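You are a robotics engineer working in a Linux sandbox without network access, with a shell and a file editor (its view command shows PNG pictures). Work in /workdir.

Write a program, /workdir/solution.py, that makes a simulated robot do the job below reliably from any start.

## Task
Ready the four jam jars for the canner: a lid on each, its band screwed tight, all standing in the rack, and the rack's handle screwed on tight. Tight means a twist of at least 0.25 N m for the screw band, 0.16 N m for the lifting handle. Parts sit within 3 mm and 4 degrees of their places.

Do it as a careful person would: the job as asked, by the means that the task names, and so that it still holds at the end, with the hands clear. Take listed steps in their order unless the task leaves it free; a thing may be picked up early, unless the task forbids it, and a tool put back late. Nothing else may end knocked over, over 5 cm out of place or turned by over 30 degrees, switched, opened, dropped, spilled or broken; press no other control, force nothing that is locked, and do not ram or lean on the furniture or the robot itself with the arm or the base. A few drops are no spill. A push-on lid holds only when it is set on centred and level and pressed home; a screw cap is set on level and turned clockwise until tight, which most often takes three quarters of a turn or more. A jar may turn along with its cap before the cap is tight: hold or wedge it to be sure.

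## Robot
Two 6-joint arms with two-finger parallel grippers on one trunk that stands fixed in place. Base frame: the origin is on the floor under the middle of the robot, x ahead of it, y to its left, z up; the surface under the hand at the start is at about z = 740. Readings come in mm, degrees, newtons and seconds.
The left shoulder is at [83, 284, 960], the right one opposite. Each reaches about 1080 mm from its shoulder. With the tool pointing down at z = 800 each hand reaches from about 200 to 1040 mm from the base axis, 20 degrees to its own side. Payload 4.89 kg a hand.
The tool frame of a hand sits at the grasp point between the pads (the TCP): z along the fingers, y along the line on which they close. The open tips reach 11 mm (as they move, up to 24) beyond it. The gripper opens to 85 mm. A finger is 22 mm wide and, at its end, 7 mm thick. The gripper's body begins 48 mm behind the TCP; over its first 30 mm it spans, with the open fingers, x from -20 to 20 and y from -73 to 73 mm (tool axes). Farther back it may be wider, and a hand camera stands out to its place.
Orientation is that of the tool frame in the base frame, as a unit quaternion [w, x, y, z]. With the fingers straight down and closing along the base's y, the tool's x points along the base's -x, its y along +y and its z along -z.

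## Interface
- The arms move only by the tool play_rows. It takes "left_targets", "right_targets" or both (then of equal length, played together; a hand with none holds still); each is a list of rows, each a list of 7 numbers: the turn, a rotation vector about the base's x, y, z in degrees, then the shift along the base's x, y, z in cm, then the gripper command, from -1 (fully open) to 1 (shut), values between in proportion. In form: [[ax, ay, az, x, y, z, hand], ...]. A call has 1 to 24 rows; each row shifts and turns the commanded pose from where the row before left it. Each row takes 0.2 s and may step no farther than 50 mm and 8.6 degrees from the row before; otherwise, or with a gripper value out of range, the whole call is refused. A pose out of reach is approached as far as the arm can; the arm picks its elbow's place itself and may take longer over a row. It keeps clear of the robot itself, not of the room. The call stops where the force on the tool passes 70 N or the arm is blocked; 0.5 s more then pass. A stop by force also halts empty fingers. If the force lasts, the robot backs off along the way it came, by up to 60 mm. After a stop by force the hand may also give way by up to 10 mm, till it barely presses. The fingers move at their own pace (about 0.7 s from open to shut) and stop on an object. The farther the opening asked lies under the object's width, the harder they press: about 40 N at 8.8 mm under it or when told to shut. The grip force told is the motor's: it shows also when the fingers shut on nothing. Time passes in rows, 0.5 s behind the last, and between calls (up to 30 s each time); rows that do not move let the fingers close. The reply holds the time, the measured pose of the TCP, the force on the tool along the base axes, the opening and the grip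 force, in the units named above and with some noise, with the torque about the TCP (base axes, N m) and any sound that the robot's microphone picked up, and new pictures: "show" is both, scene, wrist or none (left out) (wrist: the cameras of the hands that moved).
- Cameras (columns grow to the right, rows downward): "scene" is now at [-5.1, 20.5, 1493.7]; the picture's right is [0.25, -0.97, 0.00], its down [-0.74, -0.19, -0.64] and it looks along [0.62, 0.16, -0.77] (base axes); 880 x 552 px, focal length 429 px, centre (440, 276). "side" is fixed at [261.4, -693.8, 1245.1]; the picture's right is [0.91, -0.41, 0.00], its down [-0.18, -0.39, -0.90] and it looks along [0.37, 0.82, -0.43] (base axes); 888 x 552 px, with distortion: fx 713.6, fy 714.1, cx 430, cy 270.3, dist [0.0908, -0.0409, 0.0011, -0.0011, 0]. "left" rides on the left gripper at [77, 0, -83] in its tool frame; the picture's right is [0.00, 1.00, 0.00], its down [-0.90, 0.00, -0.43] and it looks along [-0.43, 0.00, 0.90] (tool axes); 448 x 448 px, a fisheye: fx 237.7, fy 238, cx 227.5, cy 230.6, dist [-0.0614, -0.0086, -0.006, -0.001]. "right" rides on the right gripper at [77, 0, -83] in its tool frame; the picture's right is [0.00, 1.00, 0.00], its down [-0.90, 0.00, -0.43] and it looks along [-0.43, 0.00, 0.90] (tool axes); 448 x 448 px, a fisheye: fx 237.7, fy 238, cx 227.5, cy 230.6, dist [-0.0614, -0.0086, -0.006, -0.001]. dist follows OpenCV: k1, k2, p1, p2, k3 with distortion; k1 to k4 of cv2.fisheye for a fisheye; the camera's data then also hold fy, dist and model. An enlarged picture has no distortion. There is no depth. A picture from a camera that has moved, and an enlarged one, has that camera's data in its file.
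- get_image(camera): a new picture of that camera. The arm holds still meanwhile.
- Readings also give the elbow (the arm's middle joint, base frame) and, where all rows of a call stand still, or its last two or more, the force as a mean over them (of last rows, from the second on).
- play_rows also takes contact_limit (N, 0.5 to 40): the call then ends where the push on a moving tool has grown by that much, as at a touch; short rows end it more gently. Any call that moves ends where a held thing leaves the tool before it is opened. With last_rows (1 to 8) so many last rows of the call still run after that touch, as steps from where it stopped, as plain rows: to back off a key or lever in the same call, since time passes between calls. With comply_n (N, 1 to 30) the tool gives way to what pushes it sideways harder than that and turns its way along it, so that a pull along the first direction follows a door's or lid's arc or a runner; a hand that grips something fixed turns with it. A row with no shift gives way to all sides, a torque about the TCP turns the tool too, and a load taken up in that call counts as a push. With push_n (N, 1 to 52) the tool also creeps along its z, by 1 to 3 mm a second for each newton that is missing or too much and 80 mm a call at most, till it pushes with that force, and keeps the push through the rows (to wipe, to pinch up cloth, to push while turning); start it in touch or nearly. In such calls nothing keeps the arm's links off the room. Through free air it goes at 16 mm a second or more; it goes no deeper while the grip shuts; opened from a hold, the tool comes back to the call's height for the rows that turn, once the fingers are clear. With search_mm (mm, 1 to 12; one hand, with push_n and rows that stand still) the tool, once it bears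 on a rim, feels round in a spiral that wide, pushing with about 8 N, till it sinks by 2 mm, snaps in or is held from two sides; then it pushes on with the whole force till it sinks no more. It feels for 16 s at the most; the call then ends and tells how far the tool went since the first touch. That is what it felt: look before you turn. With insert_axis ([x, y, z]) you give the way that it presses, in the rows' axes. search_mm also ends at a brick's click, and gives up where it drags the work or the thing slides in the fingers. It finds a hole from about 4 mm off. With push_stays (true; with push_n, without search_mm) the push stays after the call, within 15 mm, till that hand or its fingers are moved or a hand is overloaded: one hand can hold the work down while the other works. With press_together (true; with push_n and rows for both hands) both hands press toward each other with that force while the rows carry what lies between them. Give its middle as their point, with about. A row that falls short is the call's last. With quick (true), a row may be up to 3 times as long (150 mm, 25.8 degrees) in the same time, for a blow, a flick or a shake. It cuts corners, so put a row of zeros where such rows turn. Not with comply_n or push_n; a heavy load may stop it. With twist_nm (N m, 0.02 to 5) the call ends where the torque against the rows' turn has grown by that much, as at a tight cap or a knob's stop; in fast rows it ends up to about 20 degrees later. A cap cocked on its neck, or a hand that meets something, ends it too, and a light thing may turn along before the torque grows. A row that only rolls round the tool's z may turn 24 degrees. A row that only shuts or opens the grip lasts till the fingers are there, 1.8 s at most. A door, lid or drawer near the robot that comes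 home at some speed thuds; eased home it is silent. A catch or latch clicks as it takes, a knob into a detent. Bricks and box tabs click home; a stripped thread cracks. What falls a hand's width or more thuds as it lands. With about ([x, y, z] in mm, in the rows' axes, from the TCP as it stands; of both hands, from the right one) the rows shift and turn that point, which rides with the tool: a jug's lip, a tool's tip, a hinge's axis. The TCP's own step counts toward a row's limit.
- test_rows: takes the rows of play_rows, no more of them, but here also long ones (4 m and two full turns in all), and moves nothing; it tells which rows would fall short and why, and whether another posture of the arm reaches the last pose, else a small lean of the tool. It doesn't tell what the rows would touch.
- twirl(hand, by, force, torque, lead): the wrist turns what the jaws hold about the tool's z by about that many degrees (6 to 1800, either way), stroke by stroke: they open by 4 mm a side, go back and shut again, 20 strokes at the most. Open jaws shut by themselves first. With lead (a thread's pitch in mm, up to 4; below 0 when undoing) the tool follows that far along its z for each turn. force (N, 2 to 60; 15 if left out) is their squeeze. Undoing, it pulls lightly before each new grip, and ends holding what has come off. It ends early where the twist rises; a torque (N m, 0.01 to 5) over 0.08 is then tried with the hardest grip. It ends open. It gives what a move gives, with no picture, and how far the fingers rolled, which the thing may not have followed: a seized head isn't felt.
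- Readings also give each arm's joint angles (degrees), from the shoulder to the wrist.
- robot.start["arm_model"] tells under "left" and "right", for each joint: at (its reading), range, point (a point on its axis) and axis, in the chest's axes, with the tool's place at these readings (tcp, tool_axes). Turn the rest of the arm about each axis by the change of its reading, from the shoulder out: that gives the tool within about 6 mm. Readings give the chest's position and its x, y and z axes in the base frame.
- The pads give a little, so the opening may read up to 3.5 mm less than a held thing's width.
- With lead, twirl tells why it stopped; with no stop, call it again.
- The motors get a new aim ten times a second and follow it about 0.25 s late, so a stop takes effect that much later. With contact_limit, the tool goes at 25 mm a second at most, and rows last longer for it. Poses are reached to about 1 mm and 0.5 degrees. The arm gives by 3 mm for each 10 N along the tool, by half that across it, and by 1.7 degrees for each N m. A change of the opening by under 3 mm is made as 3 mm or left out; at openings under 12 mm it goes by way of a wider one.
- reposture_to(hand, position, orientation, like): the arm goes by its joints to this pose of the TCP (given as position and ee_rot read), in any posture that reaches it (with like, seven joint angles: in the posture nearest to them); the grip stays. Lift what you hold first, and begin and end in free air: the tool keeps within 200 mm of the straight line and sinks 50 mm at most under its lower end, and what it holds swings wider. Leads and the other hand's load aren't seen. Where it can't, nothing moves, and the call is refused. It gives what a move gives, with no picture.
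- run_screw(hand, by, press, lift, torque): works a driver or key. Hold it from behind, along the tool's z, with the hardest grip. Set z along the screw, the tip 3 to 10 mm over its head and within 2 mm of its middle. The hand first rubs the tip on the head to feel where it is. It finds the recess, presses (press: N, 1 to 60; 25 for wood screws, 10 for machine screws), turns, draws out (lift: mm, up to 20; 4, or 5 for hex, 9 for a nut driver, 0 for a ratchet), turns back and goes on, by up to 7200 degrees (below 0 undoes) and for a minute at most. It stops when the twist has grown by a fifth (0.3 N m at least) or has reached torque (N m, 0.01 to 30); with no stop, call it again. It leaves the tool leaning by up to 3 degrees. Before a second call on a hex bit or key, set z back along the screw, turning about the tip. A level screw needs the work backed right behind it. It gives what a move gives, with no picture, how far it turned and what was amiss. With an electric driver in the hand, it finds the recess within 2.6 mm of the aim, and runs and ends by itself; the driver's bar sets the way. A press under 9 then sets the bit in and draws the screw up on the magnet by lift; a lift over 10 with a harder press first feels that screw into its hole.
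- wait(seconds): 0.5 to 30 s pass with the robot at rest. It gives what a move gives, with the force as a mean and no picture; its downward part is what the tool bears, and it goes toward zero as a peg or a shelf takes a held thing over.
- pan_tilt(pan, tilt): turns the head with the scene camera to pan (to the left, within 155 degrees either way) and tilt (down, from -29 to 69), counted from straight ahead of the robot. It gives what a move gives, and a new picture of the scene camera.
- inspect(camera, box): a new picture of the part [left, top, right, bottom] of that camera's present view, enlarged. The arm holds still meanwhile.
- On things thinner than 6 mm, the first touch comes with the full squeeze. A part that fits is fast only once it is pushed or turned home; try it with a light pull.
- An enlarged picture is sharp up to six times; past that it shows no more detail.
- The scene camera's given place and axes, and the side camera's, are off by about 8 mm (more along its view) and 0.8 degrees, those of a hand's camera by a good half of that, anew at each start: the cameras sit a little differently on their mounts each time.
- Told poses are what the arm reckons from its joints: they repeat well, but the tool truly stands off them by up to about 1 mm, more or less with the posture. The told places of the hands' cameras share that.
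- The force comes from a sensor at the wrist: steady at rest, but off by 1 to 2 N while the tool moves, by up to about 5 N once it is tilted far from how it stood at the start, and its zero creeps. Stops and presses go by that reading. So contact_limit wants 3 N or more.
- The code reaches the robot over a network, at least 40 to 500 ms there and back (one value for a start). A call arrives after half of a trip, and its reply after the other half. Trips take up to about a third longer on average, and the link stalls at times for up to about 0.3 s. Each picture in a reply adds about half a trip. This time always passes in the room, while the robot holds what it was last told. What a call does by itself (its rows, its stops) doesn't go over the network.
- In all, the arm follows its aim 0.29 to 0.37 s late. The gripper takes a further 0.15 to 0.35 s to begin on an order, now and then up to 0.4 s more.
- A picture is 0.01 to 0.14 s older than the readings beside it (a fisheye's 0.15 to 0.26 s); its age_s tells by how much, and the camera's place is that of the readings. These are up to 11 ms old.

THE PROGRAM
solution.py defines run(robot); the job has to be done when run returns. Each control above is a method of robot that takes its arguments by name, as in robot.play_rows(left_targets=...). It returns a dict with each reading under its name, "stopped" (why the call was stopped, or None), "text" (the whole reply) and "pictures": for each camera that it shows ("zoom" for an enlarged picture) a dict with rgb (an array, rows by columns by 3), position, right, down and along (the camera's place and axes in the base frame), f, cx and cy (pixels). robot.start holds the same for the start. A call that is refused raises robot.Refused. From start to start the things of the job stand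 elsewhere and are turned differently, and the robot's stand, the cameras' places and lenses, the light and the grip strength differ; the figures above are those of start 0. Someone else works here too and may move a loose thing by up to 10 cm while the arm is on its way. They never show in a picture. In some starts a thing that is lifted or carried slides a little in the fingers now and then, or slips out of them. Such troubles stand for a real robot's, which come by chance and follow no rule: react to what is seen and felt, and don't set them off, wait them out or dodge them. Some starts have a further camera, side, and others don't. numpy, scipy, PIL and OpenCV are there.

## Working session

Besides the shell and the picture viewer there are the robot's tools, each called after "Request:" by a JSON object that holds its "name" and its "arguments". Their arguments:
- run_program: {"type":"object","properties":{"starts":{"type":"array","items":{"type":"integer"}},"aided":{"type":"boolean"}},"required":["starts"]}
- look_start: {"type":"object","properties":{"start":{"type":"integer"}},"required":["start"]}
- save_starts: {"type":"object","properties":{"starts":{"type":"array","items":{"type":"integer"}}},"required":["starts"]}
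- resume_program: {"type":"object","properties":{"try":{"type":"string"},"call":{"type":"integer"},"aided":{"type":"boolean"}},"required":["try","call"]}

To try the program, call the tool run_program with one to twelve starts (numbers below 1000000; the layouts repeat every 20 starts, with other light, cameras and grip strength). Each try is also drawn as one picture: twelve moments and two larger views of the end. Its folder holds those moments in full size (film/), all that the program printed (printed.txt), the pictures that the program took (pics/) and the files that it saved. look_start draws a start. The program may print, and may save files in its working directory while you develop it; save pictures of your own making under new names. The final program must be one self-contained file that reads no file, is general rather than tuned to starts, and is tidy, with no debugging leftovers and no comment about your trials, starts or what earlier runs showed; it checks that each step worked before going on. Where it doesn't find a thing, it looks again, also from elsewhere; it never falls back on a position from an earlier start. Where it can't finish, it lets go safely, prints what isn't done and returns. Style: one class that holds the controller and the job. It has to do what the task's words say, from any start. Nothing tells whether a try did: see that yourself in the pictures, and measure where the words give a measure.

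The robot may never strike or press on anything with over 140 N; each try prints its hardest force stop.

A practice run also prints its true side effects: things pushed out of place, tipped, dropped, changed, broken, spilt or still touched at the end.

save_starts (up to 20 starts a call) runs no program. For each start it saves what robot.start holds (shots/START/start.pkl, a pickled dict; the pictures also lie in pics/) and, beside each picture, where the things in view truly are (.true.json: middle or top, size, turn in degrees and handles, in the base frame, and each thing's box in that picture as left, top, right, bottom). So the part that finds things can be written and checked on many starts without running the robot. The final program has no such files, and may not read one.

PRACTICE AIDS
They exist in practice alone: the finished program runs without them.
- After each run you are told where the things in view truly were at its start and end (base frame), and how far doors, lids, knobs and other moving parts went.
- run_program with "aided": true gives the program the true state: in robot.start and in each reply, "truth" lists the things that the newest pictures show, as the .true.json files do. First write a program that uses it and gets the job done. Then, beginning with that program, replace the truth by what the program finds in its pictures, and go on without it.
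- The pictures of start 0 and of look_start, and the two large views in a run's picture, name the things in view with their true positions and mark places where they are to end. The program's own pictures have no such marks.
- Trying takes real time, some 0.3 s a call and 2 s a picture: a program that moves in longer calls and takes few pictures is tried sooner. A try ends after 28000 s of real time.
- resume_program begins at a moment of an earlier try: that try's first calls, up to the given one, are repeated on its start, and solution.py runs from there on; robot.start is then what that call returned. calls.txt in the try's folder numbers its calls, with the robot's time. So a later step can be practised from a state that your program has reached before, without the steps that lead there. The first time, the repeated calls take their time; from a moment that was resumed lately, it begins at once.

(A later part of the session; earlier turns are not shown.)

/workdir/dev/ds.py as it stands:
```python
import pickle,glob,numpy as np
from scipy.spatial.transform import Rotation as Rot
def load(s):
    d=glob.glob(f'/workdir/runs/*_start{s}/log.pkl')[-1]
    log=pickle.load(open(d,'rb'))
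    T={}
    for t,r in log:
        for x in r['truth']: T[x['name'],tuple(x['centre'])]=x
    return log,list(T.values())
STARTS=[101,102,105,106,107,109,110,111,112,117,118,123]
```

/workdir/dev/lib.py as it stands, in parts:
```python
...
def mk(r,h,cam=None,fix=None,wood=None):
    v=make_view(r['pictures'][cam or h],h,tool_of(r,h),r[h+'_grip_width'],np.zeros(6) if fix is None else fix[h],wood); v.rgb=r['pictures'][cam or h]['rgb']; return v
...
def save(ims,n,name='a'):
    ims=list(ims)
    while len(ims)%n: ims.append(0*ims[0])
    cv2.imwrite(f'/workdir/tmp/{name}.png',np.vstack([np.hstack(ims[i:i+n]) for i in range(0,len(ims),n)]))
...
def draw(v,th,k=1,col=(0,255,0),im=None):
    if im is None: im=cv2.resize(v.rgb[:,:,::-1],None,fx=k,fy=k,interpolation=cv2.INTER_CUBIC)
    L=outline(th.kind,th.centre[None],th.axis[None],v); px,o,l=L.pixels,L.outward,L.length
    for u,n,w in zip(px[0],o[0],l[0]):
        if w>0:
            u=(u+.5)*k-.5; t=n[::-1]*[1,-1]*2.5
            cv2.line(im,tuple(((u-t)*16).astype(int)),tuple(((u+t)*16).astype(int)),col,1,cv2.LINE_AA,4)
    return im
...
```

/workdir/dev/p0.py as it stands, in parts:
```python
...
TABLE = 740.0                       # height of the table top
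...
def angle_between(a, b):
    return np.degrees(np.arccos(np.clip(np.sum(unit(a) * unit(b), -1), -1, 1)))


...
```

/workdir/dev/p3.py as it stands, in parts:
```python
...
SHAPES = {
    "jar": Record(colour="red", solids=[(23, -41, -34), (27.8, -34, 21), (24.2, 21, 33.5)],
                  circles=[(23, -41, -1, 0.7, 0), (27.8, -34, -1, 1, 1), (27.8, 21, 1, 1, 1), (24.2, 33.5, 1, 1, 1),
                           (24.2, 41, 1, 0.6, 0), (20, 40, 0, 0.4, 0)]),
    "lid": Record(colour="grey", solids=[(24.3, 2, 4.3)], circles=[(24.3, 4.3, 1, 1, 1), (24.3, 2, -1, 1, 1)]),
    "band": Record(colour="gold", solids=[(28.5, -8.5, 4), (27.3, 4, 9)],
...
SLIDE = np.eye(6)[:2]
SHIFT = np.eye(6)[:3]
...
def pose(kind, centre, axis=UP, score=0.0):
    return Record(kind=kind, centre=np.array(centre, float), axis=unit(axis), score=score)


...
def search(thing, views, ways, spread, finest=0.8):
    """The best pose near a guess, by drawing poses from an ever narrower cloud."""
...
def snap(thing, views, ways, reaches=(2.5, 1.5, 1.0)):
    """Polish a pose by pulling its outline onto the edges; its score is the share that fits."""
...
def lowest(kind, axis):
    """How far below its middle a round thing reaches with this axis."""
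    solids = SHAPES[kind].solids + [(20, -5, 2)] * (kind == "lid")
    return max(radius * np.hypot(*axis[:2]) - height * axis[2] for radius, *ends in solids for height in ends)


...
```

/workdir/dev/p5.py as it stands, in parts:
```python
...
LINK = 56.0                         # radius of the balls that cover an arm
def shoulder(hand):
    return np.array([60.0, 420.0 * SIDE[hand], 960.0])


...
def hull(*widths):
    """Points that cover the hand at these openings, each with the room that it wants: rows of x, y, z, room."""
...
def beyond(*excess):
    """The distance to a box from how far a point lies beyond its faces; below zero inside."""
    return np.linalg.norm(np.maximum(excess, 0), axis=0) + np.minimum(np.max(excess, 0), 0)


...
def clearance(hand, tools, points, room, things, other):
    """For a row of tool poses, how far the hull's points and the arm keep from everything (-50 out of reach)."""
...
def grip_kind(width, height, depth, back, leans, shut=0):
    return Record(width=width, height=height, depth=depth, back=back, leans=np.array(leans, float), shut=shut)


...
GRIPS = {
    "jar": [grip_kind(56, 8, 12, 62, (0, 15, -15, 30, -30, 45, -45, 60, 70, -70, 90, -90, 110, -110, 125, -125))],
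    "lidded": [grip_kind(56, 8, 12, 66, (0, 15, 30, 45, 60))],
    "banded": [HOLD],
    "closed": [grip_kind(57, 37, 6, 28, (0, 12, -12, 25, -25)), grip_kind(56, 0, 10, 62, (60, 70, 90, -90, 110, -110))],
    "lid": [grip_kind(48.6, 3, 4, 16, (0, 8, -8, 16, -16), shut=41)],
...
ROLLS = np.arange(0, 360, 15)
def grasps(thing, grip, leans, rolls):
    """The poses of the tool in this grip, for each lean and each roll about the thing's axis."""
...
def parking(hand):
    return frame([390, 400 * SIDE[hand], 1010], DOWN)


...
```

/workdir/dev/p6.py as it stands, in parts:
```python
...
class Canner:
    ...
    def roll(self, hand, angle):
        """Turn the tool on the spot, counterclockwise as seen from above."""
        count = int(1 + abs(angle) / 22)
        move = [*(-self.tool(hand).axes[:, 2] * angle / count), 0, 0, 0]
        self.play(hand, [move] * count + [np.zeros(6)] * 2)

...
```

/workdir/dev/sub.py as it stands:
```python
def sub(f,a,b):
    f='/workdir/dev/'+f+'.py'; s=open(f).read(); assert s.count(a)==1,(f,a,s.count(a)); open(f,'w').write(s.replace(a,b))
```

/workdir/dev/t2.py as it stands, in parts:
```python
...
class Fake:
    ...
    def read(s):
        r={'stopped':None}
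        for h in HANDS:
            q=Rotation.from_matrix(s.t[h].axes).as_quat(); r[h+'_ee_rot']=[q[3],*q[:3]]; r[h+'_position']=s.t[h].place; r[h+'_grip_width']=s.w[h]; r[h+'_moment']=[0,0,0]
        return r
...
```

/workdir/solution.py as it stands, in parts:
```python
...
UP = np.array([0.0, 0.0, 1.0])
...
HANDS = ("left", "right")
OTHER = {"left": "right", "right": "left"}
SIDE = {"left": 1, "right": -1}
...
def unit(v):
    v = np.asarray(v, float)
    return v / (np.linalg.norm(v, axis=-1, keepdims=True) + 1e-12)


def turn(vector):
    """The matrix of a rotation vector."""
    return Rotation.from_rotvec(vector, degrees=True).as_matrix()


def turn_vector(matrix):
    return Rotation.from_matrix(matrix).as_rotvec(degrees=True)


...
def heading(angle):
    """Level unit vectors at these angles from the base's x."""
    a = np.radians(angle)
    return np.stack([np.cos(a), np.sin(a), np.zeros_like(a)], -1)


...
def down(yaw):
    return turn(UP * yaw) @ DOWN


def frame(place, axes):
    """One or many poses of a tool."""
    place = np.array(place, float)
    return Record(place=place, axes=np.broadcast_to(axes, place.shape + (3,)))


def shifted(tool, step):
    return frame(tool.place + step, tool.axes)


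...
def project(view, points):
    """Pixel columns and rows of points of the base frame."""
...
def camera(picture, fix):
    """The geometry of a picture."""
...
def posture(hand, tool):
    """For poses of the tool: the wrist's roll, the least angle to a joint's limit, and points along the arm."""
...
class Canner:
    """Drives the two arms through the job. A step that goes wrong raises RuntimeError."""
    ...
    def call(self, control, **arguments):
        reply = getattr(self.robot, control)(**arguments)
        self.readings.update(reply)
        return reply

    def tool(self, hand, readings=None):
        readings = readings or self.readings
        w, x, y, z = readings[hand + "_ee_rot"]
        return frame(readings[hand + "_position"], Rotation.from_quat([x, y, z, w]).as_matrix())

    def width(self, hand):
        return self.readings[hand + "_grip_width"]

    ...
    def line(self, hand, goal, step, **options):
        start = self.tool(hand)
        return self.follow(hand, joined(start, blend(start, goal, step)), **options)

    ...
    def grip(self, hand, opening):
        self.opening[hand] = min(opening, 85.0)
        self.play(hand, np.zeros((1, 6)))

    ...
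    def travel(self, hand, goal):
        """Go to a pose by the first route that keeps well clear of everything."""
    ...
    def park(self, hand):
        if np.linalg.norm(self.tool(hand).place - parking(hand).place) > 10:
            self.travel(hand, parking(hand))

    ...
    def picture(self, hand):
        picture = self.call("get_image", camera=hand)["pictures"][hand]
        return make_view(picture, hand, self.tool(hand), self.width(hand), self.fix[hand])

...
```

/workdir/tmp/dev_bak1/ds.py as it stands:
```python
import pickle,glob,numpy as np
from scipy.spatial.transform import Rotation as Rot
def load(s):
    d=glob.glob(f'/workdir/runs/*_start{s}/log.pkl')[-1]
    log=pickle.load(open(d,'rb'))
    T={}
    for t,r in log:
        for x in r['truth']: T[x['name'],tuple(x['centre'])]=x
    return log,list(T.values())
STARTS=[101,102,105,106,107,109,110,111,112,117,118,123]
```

View /workdir/runs/013_start3/film.png

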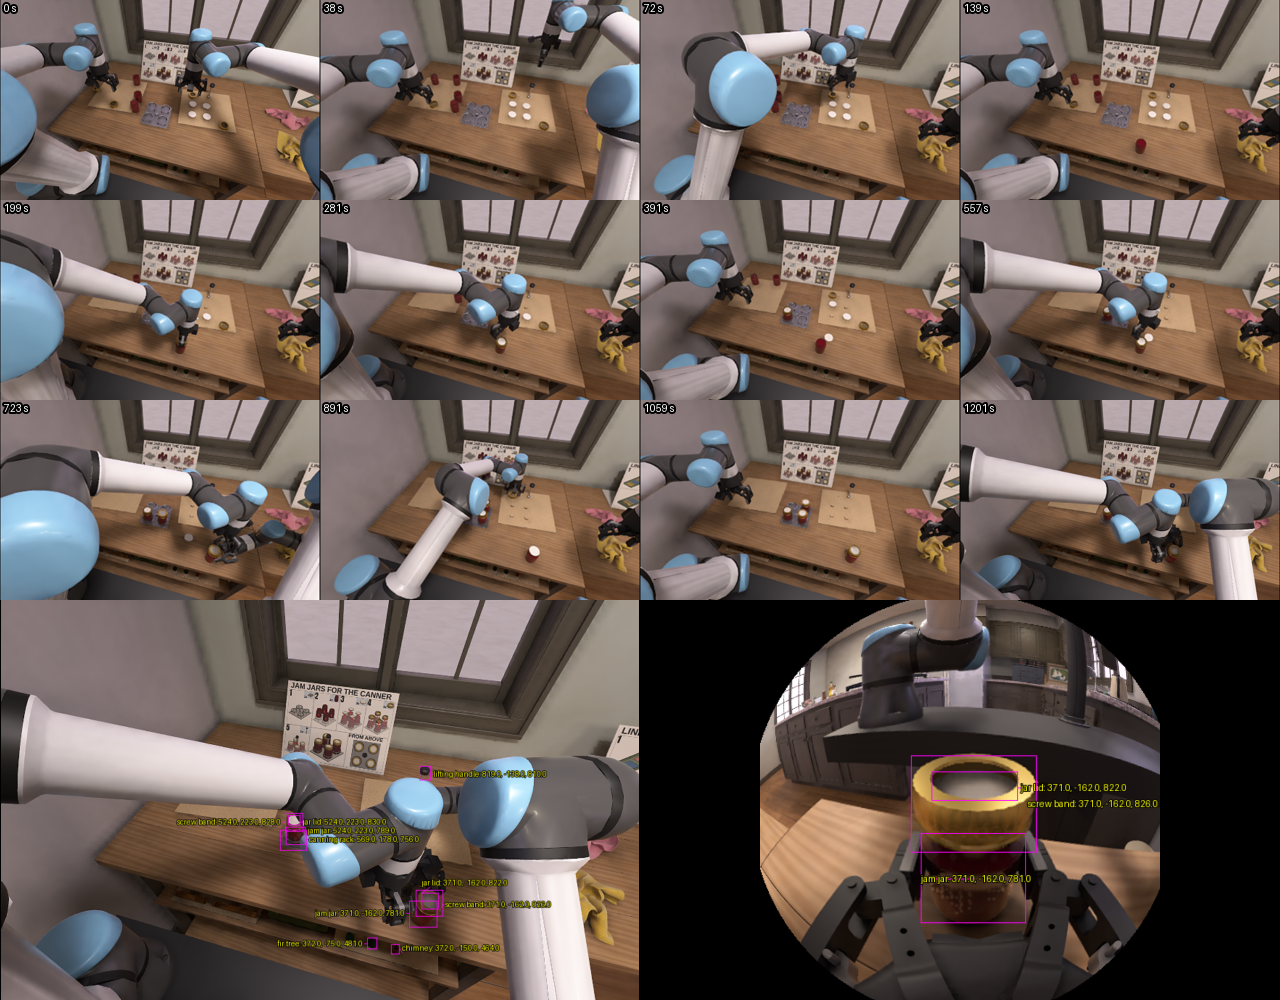

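```bash
cd /workdir && cat > dev/x2.py <<'E'
import pickle,re
def run(robot):
    c=Canner(robot); rng=np.random.default_rng(1); log=[]
    def test(h,goal):
        t=c.tool(h); rows=[[*map(float,turn_vector(goal.axes@t.axes.T)),*map(float,(goal.place-t.place)/10),-1]]
        return robot.test_rows(**{h+'_targets':rows})['text']
    for holder in HANDS:
        w=OTHER[holder]; s=SIDE[holder]
        c.park(w); c.park(holder)
        for place,az in (((380,160*s,930),-100*s),((380,160*s,930),-160*s),((380,0,930),-90*s),((380,0,930),-135*s),((330,-100*s,930),-70*s),((500,100*s,930),-45*s)):
            z=unit(heading(az)-0.16*UP); x=unit(UP-z*z[2]); g=frame(place,np.stack([x,np.cross(z,x),z],-1))
            try: c.travel(holder,g)
            except RuntimeError as e: print(holder,place,az,e,test(holder,g)[:150]); continue
            for i in range(45):
                tilt=turn(rng.normal(0,8,3)*[1,1,0])
                goal=frame(g.place+rng.normal(0,1,3)*[90,90,40]+[0,60*s,90],tilt@down(rng.uniform(-100,100)))
                log.append((holder,vars(c.tool(holder)),vars(c.tool(w)),vars(goal),test(w,goal)))
        c.park(holder)
    # one arm against the body
    for h in HANDS:
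        s=SIDE[h]
        for i in range(120):
            az=rng.uniform(-180,180); z=unit(heading(az)-rng.choice([0.16,0.3,1,5])*UP); x=unit(UP-z*z[2])
            goal=frame([rng.uniform(200,450),rng.uniform(-250,400)*s,rng.uniform(780,900)],np.stack([x,np.cross(z,x),z],-1))
            if posture(h,goal).margin>0: log.append((None,h,vars(c.tool(h)),vars(goal),test(h,goal)))
    pickle.dump(log,open('log.pkl','wb')); print(len(log))
E
(cat dev/p[0-6].py; cat dev/x2.py) > solution.py
```

```text
(no output)
```

Request:
{"name": "run_program", "arguments": {"starts": [0]}}

```text
start 0: the program ran to its end; ended at 362 s after 733 calls; force stops 0; side effects: none; picture: runs/014_start0/film.png
truly, at the start (base frame, mm): canning rack middle [683.0, 73.0, 756.0], turned 179.0 degrees; jam jar middle [479.0, 579.0, 790.0], turned -28.0 degrees; jar lid middle [532.0, -135.0, 766.0], turned -90.0 degrees; jam jar middle [749.0, 424.0, 790.0], turned 97.0 degrees; jar lid middle [532.0, -225.0, 766.0], turned -90.0 degrees; jam jar middle [491.0, 266.0, 790.0], turned -162.0 degrees; jar lid middle [622.0, -135.0, 766.0], turned -90.0 degrees; jam jar middle [724.0, 549.0, 790.0], turned 29.0 degrees; jar lid middle [622.0, -225.0, 766.0], turned -90.0 degrees; screw band middle [554.0, 418.0, 758.0], turned 82.0 degrees; screw band middle [684.0, 221.0, 756.0], turned 45.0 degrees; screw band middle [455.0, -173.0, 757.0], turned -5.0 degrees; screw band middle [706.0, -185.0, 758.0], turned 53.0 degrees; lifting handle middle [686.0, -305.0, 810.0], turned -122.0 degrees; jar board middle [617.0, 407.0, 744.0], turned -91.0 degrees; lid board middle [622.0, -225.0, 750.0], turned -90.0 degrees
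truly, at the end (base frame, mm): canning rack middle [683.0, 73.0, 756.0], turned 179.0 degrees; jam jar middle [479.0, 579.0, 790.0], turned -28.0 degrees; jar lid middle [532.0, -135.0, 766.0], turned -90.0 degrees; jam jar middle [749.0, 424.0, 790.0], turned 97.0 degrees; jar lid middle [532.0, -225.0, 766.0], turned -90.0 degrees; jam jar middle [491.0, 266.0, 790.0], turned -162.0 degrees; jar lid middle [622.0, -135.0, 766.0], turned -90.0 degrees; jam jar middle [724.0, 549.0, 790.0], turned 29.0 degrees; jar lid middle [622.0, -225.0, 766.0], turned -90.0 degrees; screw band middle [554.0, 418.0, 758.0], turned 82.0 degrees; screw band middle [684.0, 221.0, 756.0], turned 45.0 degrees; screw band middle [455.0, -173.0, 757.0], turned -5.0 degrees; screw band middle [706.0, -185.0, 758.0], turned 53.0 degrees; lifting handle middle [686.0, -305.0, 810.0], turned -122.0 degrees; jar board middle [617.0, 407.0, 744.0], turned -91.0 degrees; yellow napkin middle [425.0, -686.0, 757.0], its own corners [[358.0, -604.0, 741.0], [319.0, -721.0, 741.0], [437.0, -771.0, 741.0], [548.0, -657.0, 744.0]], 36% lying open
713
```

```bash
cd /workdir && cat > dev/a1.py <<'E'
exec(open('/workdir/dev/lib.py').read())
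import re,collections
log=pickle.load(open('/workdir/runs/014_start0/log.pkl','rb'))
def why(t):
    m=re.search(r'row 1: (.*?);',t); return m.group(1) if m else t[:50]
print(collections.Counter((l[0] is None,why(l[4])) for l in log))
def arm(h,t):
    p=posture(h,t).points; b=shoulder(h); e=p[8]
    up=[b+s*(e-b) for s in np.linspace(0.2,1,7)]
    return np.vstack([p,[t.place-k*t.axes[:,2] for k in (165,120,70)],up])
N=['f%d'%i for i in range(8)]+['elb','ek','kn','kw','wr','w40','t165','t120','t70']+['u%d'%i for i in range(7)]
rows=[]
for holder,ht,wt,g,text in log:
    if holder is None: continue
    ht,wt,g=Record(**ht),Record(**wt),Record(**g); w=OTHER[holder]
    if posture(w,g).margin<0: continue
    meet='other arm' in text
    if not meet and 'short' in text and 'would fall short' in text: continue
    A=arm(holder,ht)
    def gap(t):
        D=np.linalg.norm(arm(w,t)[:,None]-A[None],axis=-1); i,j=np.unravel_index(D.argmin(),D.shape); return D.min(),N[i],N[j]
    if meet:
        short=float(re.search(r'short by ([\d.]+) mm',text).group(1)); L=np.linalg.norm(g.place-wt.place); s=1-short/L
        b=frame(wt.place+s*(g.place-wt.place),turn(s*turn_vector(g.axes@wt.axes.T))@wt.axes)
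        rows.append((1,*gap(b),gap(g)[0],'no clear' in text))
    else: rows.append((0,*gap(g),0,0))
by=collections.defaultdict(lambda:[[],[]])
for r in rows: by[r[2],r[3]][r[0]].append(round(r[1]))
for k,v in sorted(by.items(),key=lambda kv:-max(kv[1][1]+[0])): print(k,'ok',sorted(v[0])[:5],'meet at',sorted(v[1])[::-1][:8])
print('--- body')
for _,h,wt,g,text in log:
    if _ is None and 'would fall short' in text and 'no clear' in text:
        g=Record(**g); P=posture(h,g); print(h,g.place.round(),g.axes[:,2],'m%.0f'%P.margin,'wrist',P.points[12].round(),why(text))
E
python3 dev/a1.py
```

```text
Counter({(False, 'every row is in reach'): 395, (True, 'every row is in reach'): 145, (False, 'the arm would meet the other arm'): 131, (False, 'joint 3 at its end (1 is at the shoulder)'): 13, (True, "the arm would meet the robot's body"): 11, (True, 'the arm would meet the other arm'): 10, (True, 'joint 6 at its end (1 is at the shoulder)'): 7, (False, "the arm would meet the robot's body"): 1})
('wr', 'u5') ok [178, 191, 206, 280] meet at [177, 174, 167, 167, 167, 162, 160, 156]
('w40', 'u5') ok [] meet at [172]
('wr', 'elb') ok [121, 123, 130, 131, 143] meet at [170, 169, 169, 168, 165, 164, 162, 160]
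('wr', 'u4') ok [140] meet at [159]
('w40', 'elb') ok [145, 157, 165, 167, 171] meet at [158, 142, 139, 123, 118]
('t70', 't70') ok [84, 85, 90, 90, 92] meet at [157, 147, 145, 144, 142, 141, 121, 113]
('t70', 'kn') ok [98, 100, 104, 110, 119] meet at [157, 152, 138, 133, 132, 131, 129, 122]
('t70', 't120') ok [61, 84, 89, 92, 99] meet at [153, 139, 119, 112, 111, 100, 89, 86]
('kw', 'elb') ok [139, 147, 153, 160, 304] meet at [152, 138, 138, 133, 124, 123]
('kn', 'u5') ok [] meet at [148]
('t70', 't165') ok [109, 112, 129, 154, 165] meet at [140, 134, 110, 106, 101, 89, 86, 75]
('t165', 'elb') ok [156, 173, 178, 202, 209] meet at [137]
('w40', 'f4') ok [] meet at [127]
('wr', 'f4') ok [] meet at [126]
('t70', 'w40') ok [191] meet at [118]
('kn', 'elb') ok [121, 130, 185, 194, 212] meet at [116]
('t120', 'kn') ok [159] meet at [106, 90]
('t120', 'f3') ok [] meet at [103, 102]
('w40', 'f3') ok [85, 94] meet at [86]
('kw', 'u5') ok [146, 170] meet at []
('t70', 'f3') ok [161] meet at []
('t165', 'f3') ok [111, 135] meet at []
('t120', 'elb') ok [139, 170, 319] meet at []
('t70', 'f6') ok [166] meet at []
('t70', 'kw') ok [189] meet at []
('t70', 'wr') ok [185] meet at []
('elb', 'elb') ok [375] meet at []
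--- body
left [ 344. -117.  839.] [ 0.62  0.34 -0.71] m33 wrist [ 194. -199. 1010.] the arm would meet the other arm
left [ 203. -199.  850.] [-0.19 -0.05 -0.98] m52 wrist [ 249. -187. 1087.] the arm would meet the other arm
left [ 207. -182.  868.] [ 0.31  0.91 -0.29] m21 wrist [ 132. -401.  938.] the arm would meet the other arm
left [269.  21. 821.] [ 0.87  0.41 -0.29] m7 wrist [ 59. -78. 890.] the arm would meet the robot's body
left [323.  88. 812.] [ 0.9   0.32 -0.29] m6 wrist [104.  12. 882.] the arm would meet the robot's body
left [ 393. -109.  816.] [ 0.81  0.57 -0.16] m3 wrist [ 198. -247.  854.] the arm would meet the other arm
left [212.   0. 862.] [ 0.07  0.96 -0.29] m52 wrist [ 196. -231.  932.] the arm would meet the other arm
left [271. 309. 817.] [ 0.94  0.32 -0.16] m1 wrist [ 45. 233. 855.] the arm would meet the robot's body
right [204. -95. 812.] [-0.47 -0.87 -0.16] m55 wrist [317. 115. 850.] the arm would meet the robot's body
right [ 381. -204.  867.] [ 0.86 -0.41 -0.29] m6 wrist [ 171. -104.  937.] the arm would meet the robot's body
right [204.  71. 834.] [ 0.11 -0.95 -0.29] m46 wrist [177. 301. 904.] the arm would meet the other arm
right [ 339. -235.  785.] [ 0.88 -0.39 -0.29] m4 wrist [ 127. -142.  854.] the arm would meet the robot's body
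right [336. 182. 813.] [ 0.67 -0.23 -0.71] m33 wrist [174. 238. 984.] the arm would meet the other arm
right [292. 142. 840.] [-0.34 -0.89 -0.29] m11 wrist [375. 358. 910.] the arm would meet the other arm
right [414. -20. 788.] [ 0.96 -0.07 -0.29] m16 wrist [183.  -3. 858.] the arm would meet the robot's body
right [278. 109. 802.] [ 0.44 -0.56 -0.71] m41 wrist [173. 244. 973.] the arm would meet the other arm
right [239. 164. 865.] [ 0.16 -0.69 -0.71] m53 wrist [ 200.  331. 1037.] the arm would meet the other arm
```

```bash
cd /workdir
cat > dev/x3.py <<'E'
def run(robot):
    c=Canner(robot); np.set_printoptions(precision=1,suppress=True,linewidth=200); h='left'
    c.opening[h]=0
    def rep(tag):
        r=c.call('get_image',camera='left'); t=c.tool(h)
        L=min((x for x in r['truth'] if x['name']=='jar lid'),key=lambda x:np.linalg.norm(np.array(x['centre'])-t.place))
        print(tag,r['clock'],t.place,'w',c.width(h),r[h+'_grasp_force'],'lid in tool',(np.array(L['centre'])-t.place)@t.axes,L.get('tilt'))
    rep('start'); c.grip(h,0); rep('hard')
    try:
        c.line(h,shifted(c.tool(h),35*UP),9); rep('lift')
        for k in range(3):
            c.line(h,frame([400,0,890],c.tool(h).axes),40); rep('over')
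            c.line(h,frame([616,-40,840],c.tool(h).axes),40); rep('back')
    except RuntimeError as e: print(e); rep('end')
E
(cat dev/p[0-6].py; cat dev/x3.py) > solution.py
```

```text
(no output)
```

Request:
{"name": "resume_program", "arguments": {"try": "012_start3", "call": 197, "aided": true}}

```text
start 3: the program crashed; ended at 358 s after 1 calls; force stops 0; side effects: jj lid0 is still touched; picture: runs/015_start3/film.png
truly, at the start (base frame, mm): canning rack middle [569.0, 178.0, 756.0], turned 90.0 degrees; jam jar middle [570.0, 326.0, 790.0], turned -100.0 degrees; jar lid middle [616.0, -41.0, 766.0], turned -87.0 degrees; jam jar middle [825.0, 411.0, 790.0], turned 163.0 degrees; jar lid middle [621.0, -131.0, 766.0], turned -87.0 degrees; jam jar middle [655.0, 335.0, 790.0], turned 124.0 degrees; jar lid middle [706.0, -35.0, 766.0], turned -87.0 degrees; jam jar middle [788.0, 577.0, 790.0], turned 74.0 degrees; jar lid middle [711.0, -125.0, 766.0], turned -87.0 degrees; screw band middle [686.0, 678.0, 756.0], turned 162.0 degrees; screw band middle [572.0, 482.0, 758.0], turned -8.0 degrees; screw band middle [584.0, -234.0, 758.0], turned -171.0 degrees; screw band middle [799.0, -26.0, 758.0], turned 122.0 degrees; lifting handle middle [819.0, -138.0, 810.0], turned 63.0 degrees; lid board middle [711.0, -125.0, 750.0], turned -87.0 degrees; jar board middle [693.0, 497.0, 744.0], turned -86.0 degrees
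truly, at the end (base frame, mm): canning rack middle [569.0, 178.0, 756.0], turned 90.0 degrees; jam jar middle [524.0, 223.0, 789.0], turned -113.0 degrees; jar lid middle [616.0, -40.0, 766.0], turned -87.0 degrees; jam jar middle [825.0, 411.0, 790.0], turned 163.0 degrees; jar lid middle [621.0, -131.0, 766.0], turned -87.0 degrees; jam jar middle [380.0, -2.0, 781.0], turned 78.0 degrees; jar lid middle [706.0, -35.0, 766.0], turned -87.0 degrees; jam jar middle [788.0, 577.0, 790.0], turned 74.0 degrees; jar lid middle [524.0, 223.0, 830.0], turned -26.0 degrees; screw band middle [686.0, 678.0, 756.0], turned 162.0 degrees; screw band middle [524.0, 223.0, 828.0], turned 139.0 degrees; screw band middle [584.0, -234.0, 758.0], turned -171.0 degrees; screw band middle [799.0, -26.0, 758.0], turned 122.0 degrees; lifting handle middle [819.0, -138.0, 810.0], turned 63.0 degrees; lid board middle [711.0, -125.0, 750.0], turned -87.0 degrees; yellow napkin middle [525.0, -586.0, 757.0], its own corners [[458.0, -504.0, 741.0], [419.0, -621.0, 741.0], [537.0, -671.0, 741.0], [648.0, -557.0, 744.0]], 36% lying open
Traceback (most recent call last):
  File "solution.py", line 1570, in run
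    rep('start'); c.grip(h,0); rep('hard')
    ~~~^^^^^^^^^
  File "solution.py", line 1569, in rep
    print(tag,r['clock'],t.place,'w',c.width(h),r[h+'_grasp_force'],'lid in tool',(np.array(L['centre'])-t.place)@t.axes,L.get('tilt'))
              ~^^^^^^^^^
KeyError: 'clock'
```

```bash
cd /workdir && ls runs | tail -3 && sed -i "s/print(tag,r\['clock'\],t.place,'w',c.width(h),r\[h+'_grasp_force'\]/print(tag,c.readings['clock'],t.place,'w',c.width(h),c.readings[h+'_grasp_force']/" dev/x3.py && (cat dev/p[0-6].py; cat dev/x3.py) > solution.py && tail -14 solution.py
```

```text
013_start3
014_start0
015_start3
def run(robot):
    c=Canner(robot); np.set_printoptions(precision=1,suppress=True,linewidth=200); h='left'
    c.opening[h]=0
    def rep(tag):
        r=c.call('get_image',camera='left'); t=c.tool(h)
        L=min((x for x in r['truth'] if x['name']=='jar lid'),key=lambda x:np.linalg.norm(np.array(x['centre'])-t.place))
        print(tag,c.readings['clock'],t.place,'w',c.width(h),c.readings[h+'_grasp_force'],'lid in tool',(np.array(L['centre'])-t.place)@t.axes,L.get('tilt'))
    rep('start'); c.grip(h,0); rep('hard')
    try:
        c.line(h,shifted(c.tool(h),35*UP),9); rep('lift')
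        for k in range(3):
            c.line(h,frame([400,0,890],c.tool(h).axes),40); rep('over')
            c.line(h,frame([616,-40,840],c.tool(h).axes),40); rep('back')
    except RuntimeError as e: print(e); rep('end')
```

Request:
{"name": "resume_program", "arguments": {"try": "012_start3", "call": 197, "aided": true}}

```text
start 3: the program ran to its end; ended at 370 s after 13 calls; force stops 0; side effects: none; picture: runs/016_start3/film.png
truly, at the start (base frame, mm): canning rack middle [569.0, 178.0, 756.0], turned 90.0 degrees; jam jar middle [570.0, 326.0, 790.0], turned -100.0 degrees; jar lid middle [616.0, -41.0, 766.0], turned -87.0 degrees; jam jar middle [825.0, 411.0, 790.0], turned 163.0 degrees; jar lid middle [621.0, -131.0, 766.0], turned -87.0 degrees; jam jar middle [655.0, 335.0, 790.0], turned 124.0 degrees; jar lid middle [706.0, -35.0, 766.0], turned -87.0 degrees; jam jar middle [788.0, 577.0, 790.0], turned 74.0 degrees; jar lid middle [711.0, -125.0, 766.0], turned -87.0 degrees; screw band middle [686.0, 678.0, 756.0], turned 162.0 degrees; screw band middle [572.0, 482.0, 758.0], turned -8.0 degrees; screw band middle [584.0, -234.0, 758.0], turned -171.0 degrees; screw band middle [799.0, -26.0, 758.0], turned 122.0 degrees; lifting handle middle [819.0, -138.0, 810.0], turned 63.0 degrees; lid board middle [711.0, -125.0, 750.0], turned -87.0 degrees; jar board middle [693.0, 497.0, 744.0], turned -86.0 degrees
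truly, at the end (base frame, mm): canning rack middle [569.0, 178.0, 756.0], turned 90.0 degrees; jam jar middle [524.0, 223.0, 789.0], turned -113.0 degrees; jar lid middle [493.0, -27.0, 745.0], turned -108.0 degrees; jam jar middle [825.0, 411.0, 790.0], turned 163.0 degrees; jar lid middle [621.0, -131.0, 766.0], turned -87.0 degrees; jam jar middle [380.0, -2.0, 781.0], turned 78.0 degrees; jar lid middle [706.0, -35.0, 766.0], turned -87.0 degrees; jam jar middle [788.0, 577.0, 790.0], turned 74.0 degrees; jar lid middle [524.0, 223.0, 830.0], turned -26.0 degrees; screw band middle [686.0, 678.0, 756.0], turned 162.0 degrees; screw band middle [524.0, 223.0, 828.0], turned 139.0 degrees; screw band middle [584.0, -234.0, 758.0], turned -171.0 degrees; screw band middle [799.0, -26.0, 758.0], turned 122.0 degrees; lifting handle middle [819.0, -138.0, 810.0], turned 63.0 degrees; lid board middle [711.0, -125.0, 750.0], turned -87.0 degrees; yellow napkin middle [525.0, -586.0, 757.0], its own corners [[458.0, -504.0, 741.0], [419.0, -621.0, 741.0], [537.0, -671.0, 741.0], [648.0, -557.0, 744.0]], 36% lying open
start 358.0 [616.4 -41.1 786.4] w 48.5 29.1 lid in tool [ 1.   0.4 20.4] 0
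hard 359.2 [616.4 -41.1 786.4] w 48.5 29.7 lid in tool [ 0.3 -0.3 20.4] 0
lift 361.1 [616.3 -41.1 821.6] w 48.5 29.0 lid in tool [ 0.3 -0.3 20.6] 0
over 363.3 [400.2   0.7 889.8] w 48.5 29.5 lid in tool [ 0.3 -0.1 19.8] 0
back 365.6 [615.9 -40.2 840.2] w 48.5 29.0 lid in tool [ 0.1  0.1 20.2] 0
over 367.8 [400.2  -0.2 890.3] w 48.5 29.6 lid in tool [ 0.3 -0.1 20.3] 0
stopped in row 5 (left hand): the held thing left the tool; the commanded pose is now the measured one
end 369.7 [570.4 -31.1 851. ] w 22.1 1.6 lid in tool [ 57.7 -51.3 106.2] 0
```

```bash
cd /workdir
cat > dev/x4.py <<'E'
import pickle
def run(robot):
    c=Canner(robot); h='right'; log=[]
    c.park('left')
    for yaw,z in ((0,850),(90,830)):
        c.travel(h,frame([382,-25,z],down(yaw)))
        r=c.call('get_image',camera=h); v=camera(r['pictures'][h],np.zeros(6)); u=project(v,np.array([382,-20,745.]))
        r=c.call('inspect',camera=h,box=[int(u[0]-45),int(u[1]-45),int(u[0]+45),int(u[1]+45)]); log.append(dict(c.readings))
        print([t for t in r['truth'] if t['name']=='jar lid'])
    pickle.dump(log,open('log.pkl','wb'))
E
(cat dev/p[0-6].py; cat dev/x4.py) > solution.py
```

```text
(no output)
```

Request:
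{"name": "resume_program", "arguments": {"try": "012_start0", "call": 278, "aided": true}}

```text
start 0: the program ran to its end; ended at 568 s after 6 calls; force stops 0; side effects: none; picture: runs/017_start0/film.png
truly, at the start (base frame, mm): canning rack middle [683.0, 73.0, 756.0], turned 179.0 degrees; jam jar middle [479.0, 579.0, 790.0], turned -28.0 degrees; jar lid middle [532.0, -135.0, 766.0], turned -90.0 degrees; jam jar middle [749.0, 424.0, 790.0], turned 97.0 degrees; jar lid middle [532.0, -225.0, 766.0], turned -90.0 degrees; jam jar middle [491.0, 266.0, 790.0], turned -162.0 degrees; jar lid middle [622.0, -135.0, 766.0], turned -90.0 degrees; jam jar middle [724.0, 549.0, 790.0], turned 29.0 degrees; jar lid middle [622.0, -225.0, 766.0], turned -90.0 degrees; screw band middle [554.0, 418.0, 758.0], turned 82.0 degrees; screw band middle [684.0, 221.0, 756.0], turned 45.0 degrees; screw band middle [455.0, -173.0, 757.0], turned -5.0 degrees; screw band middle [706.0, -185.0, 758.0], turned 53.0 degrees; lifting handle middle [686.0, -305.0, 810.0], turned -122.0 degrees; jar board middle [617.0, 407.0, 744.0], turned -91.0 degrees; lid board middle [622.0, -225.0, 750.0], turned -90.0 degrees
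truly, at the end (base frame, mm): canning rack middle [683.0, 73.0, 756.0], turned 179.0 degrees; jam jar middle [304.0, -1.0, 781.0], turned -103.0 degrees; jar lid middle [390.0, -23.0, 745.0], turned -138.0 degrees; jam jar middle [749.0, 424.0, 790.0], turned 97.0 degrees; jar lid middle [532.0, -225.0, 766.0], turned -90.0 degrees; jam jar middle [730.0, 118.0, 789.0], turned -179.0 degrees; jar lid middle [730.0, 118.0, 830.0], turned -37.0 degrees; jam jar middle [724.0, 549.0, 790.0], turned 29.0 degrees; jar lid middle [622.0, -225.0, 766.0], turned -90.0 degrees; screw band middle [730.0, 118.0, 828.0], turned -139.0 degrees; screw band middle [684.0, 221.0, 756.0], turned 45.0 degrees; screw band middle [455.0, -173.0, 757.0], turned -5.0 degrees; screw band middle [706.0, -185.0, 758.0], turned 53.0 degrees; lifting handle middle [686.0, -305.0, 810.0], turned -122.0 degrees; lid board middle [622.0, -225.0, 750.0], turned -90.0 degrees; jar board middle [617.0, 407.0, 744.0], turned -91.0 degrees
[{'name': 'jar lid', 'centre': [390.0, -23.0, 745.0], 'size': [49.0, 49.0, 10.0], 'yaw': -138.0, 'tilt': 180, 'foot_top_z': [740.0, 750.0]}, {'name': 'jar lid', 'centre': [532.0, -225.0, 766.0], 'size': [49.0, 49.0, 10.0], 'yaw': -90.0, 'tilt': 0, 'foot_top_z': [761.0, 771.0]}, {'name': 'jar lid', 'centre': [730.0, 118.0, 830.0], 'size': [49.0, 49.0, 10.0], 'yaw': -37.0, 'tilt': 0, 'foot_top_z': [825.0, 835.0]}, {'name': 'jar lid', 'centre': [622.0, -225.0, 766.0], 'size': [49.0, 49.0, 10.0], 'yaw': -90.0, 'tilt': 0, 'foot_top_z': [761.0, 771.0]}]
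[{'name': 'jar lid', 'centre': [390.0, -23.0, 745.0], 'size': [49.0, 49.0, 10.0], 'yaw': -138.0, 'tilt': 180, 'foot_top_z': [740.0, 750.0]}, {'name': 'jar lid', 'centre': [532.0, -225.0, 766.0], 'size': [49.0, 49.0, 10.0], 'yaw': -90.0, 'tilt': 0, 'foot_top_z': [761.0, 771.0]}, {'name': 'jar lid', 'centre': [730.0, 118.0, 830.0], 'size': [49.0, 49.0, 10.0], 'yaw': -37.0, 'tilt': 0, 'foot_top_z': [825.0, 835.0]}, {'name': 'jar lid', 'centre': [622.0, -225.0, 766.0], 'size': [49.0, 49.0, 10.0], 'yaw': -90.0, 'tilt': 0, 'foot_top_z': [761.0, 771.0]}]
```

```bash
cd /workdir && cat > dev/a2.py <<'E'
exec(open('/workdir/dev/lib.py').read())
log=pickle.load(open('/workdir/runs/017_start0/log.pkl','rb'))
fix={'right':np.array([0.23, -0.11, -0.15, 6.04, 0.4, 5.6])}
SHAPES['lid']=Record(colour='grey',solids=[(24.3,0,4.3),(19.5,-5,0)],circles=[(24.3,4.3,1,1,1),(24.3,0,-1,1,0),(19.5,-5,-1,1,1)])
ims=[]
for r in log:
    v=mk(r,'right','zoom',fix,np.array([4.6,.55,-.03])); th=pose('lid',[388.6,-22,745],-UP)
    th=snap(search(th,[v],SLIDE,3,.5),[v],SLIDE); print(th.centre)
    ims+=[cv2.resize(v.rgb[:,:,::-1],(672,672)),draw(v,th,1.5)]
save(ims,2)
E
python3 dev/a2.py
```

```text
[388.53 -21.56 745.  ]
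[388.65 -22.3  745.  ]
```

View /workdir/tmp/a.png

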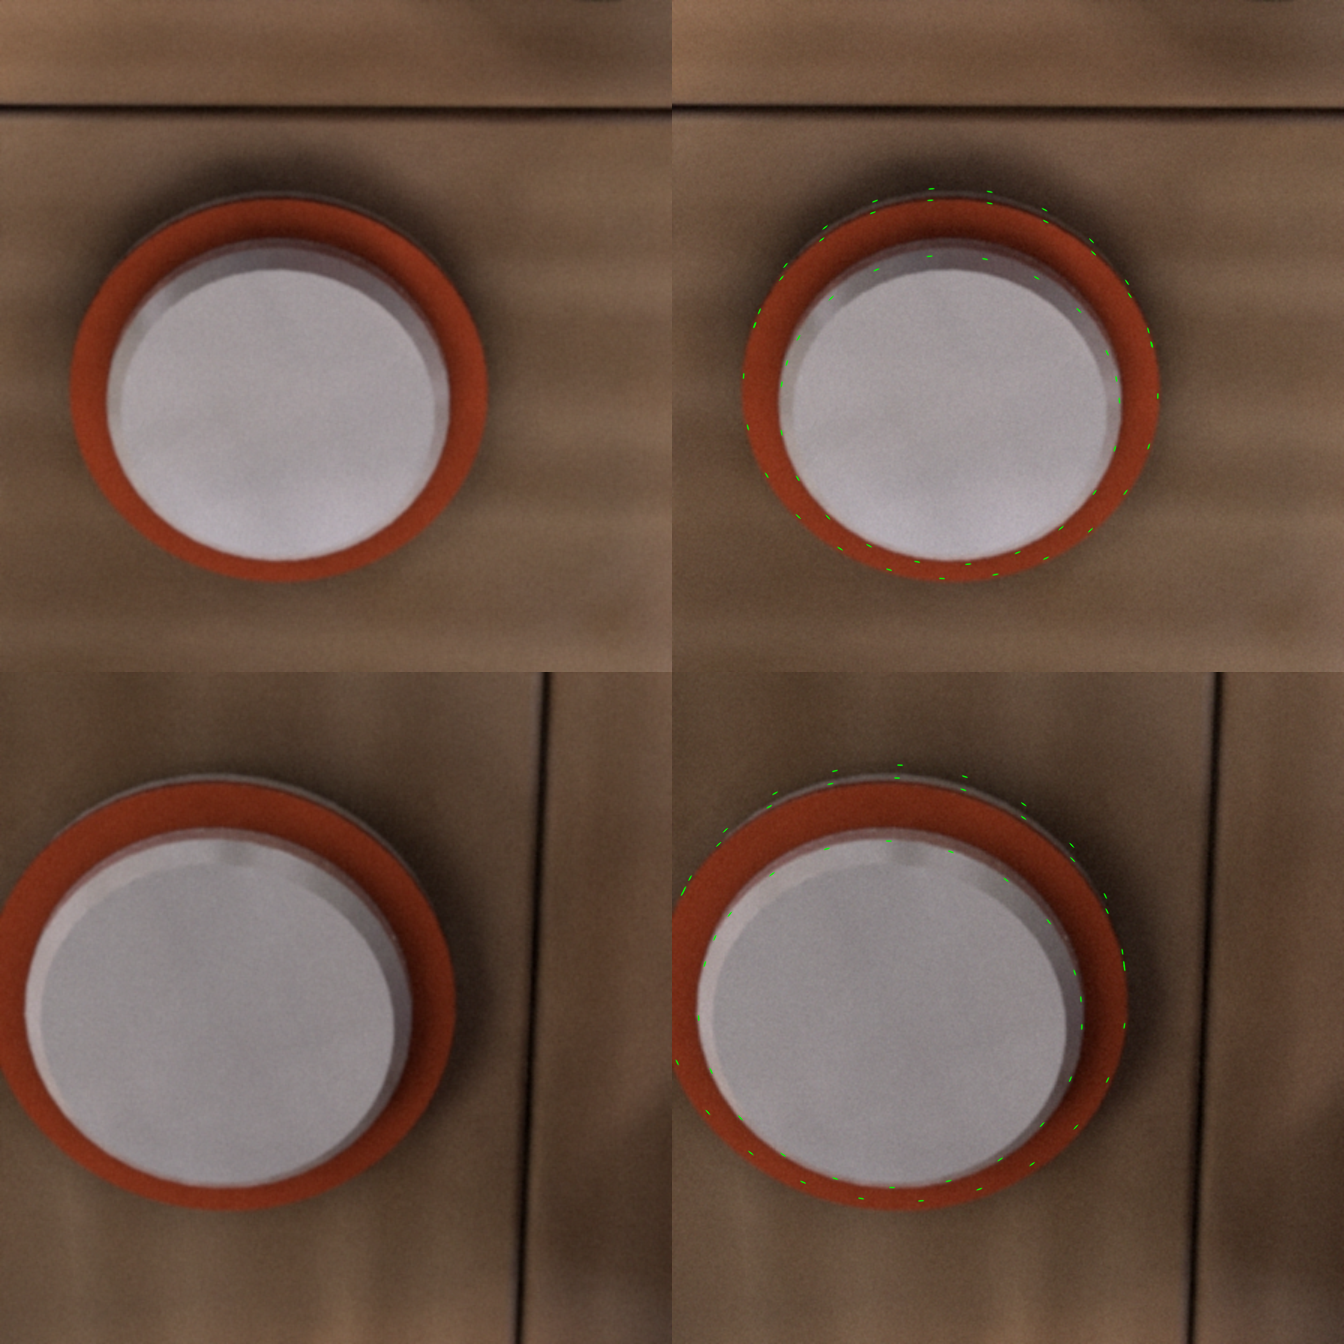

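```bash
cd /workdir && cp -r dev tmp/dev_bak2 && cat > tmp/ed1.py <<'E'
import sys; sys.path.insert(0,'dev')
from sub import sub
sub('p3','''    "lid": Record(colour="grey", solids=[(24.3, 2, 4.3)], circles=[(24.3, 4.3, 1, 1, 1), (24.3, 2, -1, 1, 1)]),''',
'''    "lid": Record(colour="grey", solids=[(24.3, 2, 4.3), (18, -5, 2)],
                  circles=[(24.3, 4.3, 1, 1, 1), (24.3, 2, -1, 1, 1), (19.7, 0.5, -1, 1.5, 1), (17.8, -5, -1, 0.5, 0)]),''')
sub('p3','''    solids = SHAPES[kind].solids + [(20, -5, 2)] * (kind == "lid")
    return max(radius * np.hypot(*axis[:2]) - height * axis[2] for radius, *ends in solids for height in ends)''',
'''    return max(radius * np.hypot(*axis[:2]) - height * axis[2]
               for radius, *ends in SHAPES[kind].solids for height in ends)''')
sub('p3','''    heights = TABLE + lowest(thing.kind, UP) + np.array(supports)''','''    heights = TABLE + lowest(thing.kind, thing.axis) + np.array(supports)''')
sub('p3','''        if angle_between(best.axis, UP) < 25:
            level = search(pose(thing.kind, thing.centre), views, SHIFT, 4, 0.5)''','''        if abs(best.axis[2]) > 0.9:
            level = search(pose(thing.kind, thing.centre, best.axis * UP), views, SHIFT, 4, 0.5)''')
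sub('p4','''    tilts = {"jar": (0, 17, 35, 60, 90), "closed": (0, 17, 35, 60, 90), "band": (0, 15, 180),
             "handle"''','''    tilts = {"jar": (0, 17, 35, 60, 90), "closed": (0, 17, 35, 60, 90), "band": (0, 15, 90, 180), "lid": (0, 180),
             "handle"''')
sub('p5','''    points += [elbow + 134 * inward, (end + knuckle) / 2, knuckle, (knuckle + wrist) / 2, wrist, wrist + 40 * z]''',
'''    points += [elbow + 134 * inward + share * (base - elbow) for share in (0, 0.2, 0.4)]
    points += [(end + knuckle) / 2, knuckle, (knuckle + wrist) / 2, wrist, wrist + 40 * z]''')
sub('p5','''    # The other hand and its arm, and the hand's own forearm.
''','''    # The robot's trunk, the other hand and its arm, and the hand's own forearm.
    gap = np.minimum(gap, beyond(body[..., 0] - 150, np.abs(body[..., 1]) - 300, body[..., 2] - 1000))
''')
sub('p5','''np.linalg.norm(body - ball, axis=-1) - LINK)''','''np.linalg.norm(body - ball, axis=-1) - LINK - 25 - 0.75 * wants)''')
sub('p5','''    "lid": [grip_kind(48.6, 3, 4, 16, (0, 8, -8, 16, -16), shut=41)],
    "band": [grip_kind(57, 2, depth, 24, (0, 10, -10, 20, -20, 32, -32)) for depth in (7, 3)],''',
'''    "lid": [grip_kind(48.6, 3, 4, 16, (0, 8, -8, 16, -16), shut=41), grip_kind(48.6, 1, 2.5, 16, (180,), shut=41)],
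    "band": [grip_kind(57, 2, depth, 24, (0, 10, -10, 20, -20, 32, -32)) for depth in (7, 3)]
            + [grip_kind(57, 0, 0.5, 38, (45, -45)), grip_kind(57, -2, 6, 24, (180, 165, 195))],''')
E
python3 tmp/ed1.py && cat > dev/a3.py <<'E'
exec(open('/workdir/dev/lib.py').read())
log=pickle.load(open('/workdir/runs/014_start0/log.pkl','rb'))
room=Record(floor=np.full((1,1),600.),space=np.full((1,1,1),999.))
import collections; C=collections.defaultdict(list)
for a,b,wt,g,text in log:
    g=Record(**g); 
    if a is None: h=b; other=parking(OTHER[h])
    else: h=OTHER[a]; other=Record(**b)
    if posture(h,g).margin<0: continue
    gap=clearance(h,frame([g.place],g.axes),hull(85),room,[],other)[0]
    key=('body' if a is None else 'arm','ok' if 'every row' in text else ('end ' if 'no clear' in text else 'way ')+('arm' if 'other arm' in text else 'body' if 'body' in text else 'joint'))
    C[key].append(round(gap))
for k,v in C.items(): print(k,len(v),'gap>0:',sum(x>0 for x in v),sorted(v)[::-1][:12] if k[1]!='ok' else sorted(v)[:12])
# handover poses
best=[]
for giver in ('left',):
  for x in (400,450,500,550):
   for z in (930,980):
    for az in range(-180,0,15):
      for el in (0,20,40):
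        ax=unit(heading(az)*np.cos(np.radians(el))+UP*np.sin(np.radians(el)))
        lid=pose('lid',[x,0,z],ax); out=[]
        for h,grip in ((giver,GRIPS['lid'][1]),(OTHER[giver],GRIPS['lid'][0])):
            T=grasps(lid,grip,grip.leans[:1],ROLLS); m=np.minimum(posture(h,T).margin,posture(h,shifted(T,-100*T.axes[:,:,2])).margin)
            gap=clearance(h,T,hull(60),Record(floor=np.full((1,1),860.),space=room.space),[],parking(OTHER[h])); out.append(np.minimum(m,gap))
        s=np.minimum(out[0],np.maximum(np.roll(out[1],6),np.roll(out[1],-6))); best.append((s.max(),(s>10).sum(),x,z,az,el))
for b in sorted(best)[::-1][:12]: print(b)
E
python3 dev/a3.py
```

```text
('arm', 'ok') 394 gap>0: 264 [-94, -85, -74, -67, -58, -58, -56, -51, -50, -49, -49, -49]
('arm', 'end arm') 116 gap>0: 0 [-27, -27, -28, -33, -34, -34, -36, -39, -41, -44, -44, -45]
('arm', 'way arm') 1 gap>0: 0 [-46]
('arm', 'end body') 1 gap>0: 0 [-35]
('body', 'ok') 145 gap>0: 125 [-95, -74, -69, -67, -62, -39, -37, -31, -30, -27, -25, -21]
('body', 'end arm') 10 gap>0: 0 [-4, -22, -32, -34, -34, -38, -39, -47, -49, -68]
('body', 'way body') 4 gap>0: 0 [-169, -180, -183, -230]
('body', 'way joint') 7 gap>0: 4 [23, 20, 14, 12, -11, -19, -54]
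('body', 'end body') 7 gap>0: 0 [-5, -52, -83, -123, -126, -142, -147]
(np.float64(-50.0), np.int64(0), 550, 980, -15, 40)
(np.float64(-50.0), np.int64(0), 550, 980, -15, 20)
(np.float64(-50.0), np.int64(0), 550, 980, -15, 0)
(np.float64(-50.0), np.int64(0), 550, 980, -30, 40)
(np.float64(-50.0), np.int64(0), 550, 980, -30, 20)
(np.float64(-50.0), np.int64(0), 550, 980, -30, 0)
(np.float64(-50.0), np.int64(0), 550, 980, -45, 40)
(np.float64(-50.0), np.int64(0), 550, 980, -45, 20)
(np.float64(-50.0), np.int64(0), 550, 980, -45, 0)
(np.float64(-50.0), np.int64(0), 550, 980, -60, 40)
(np.float64(-50.0), np.int64(0), 550, 980, -60, 20)
(np.float64(-50.0), np.int64(0), 550, 980, -60, 0)
```

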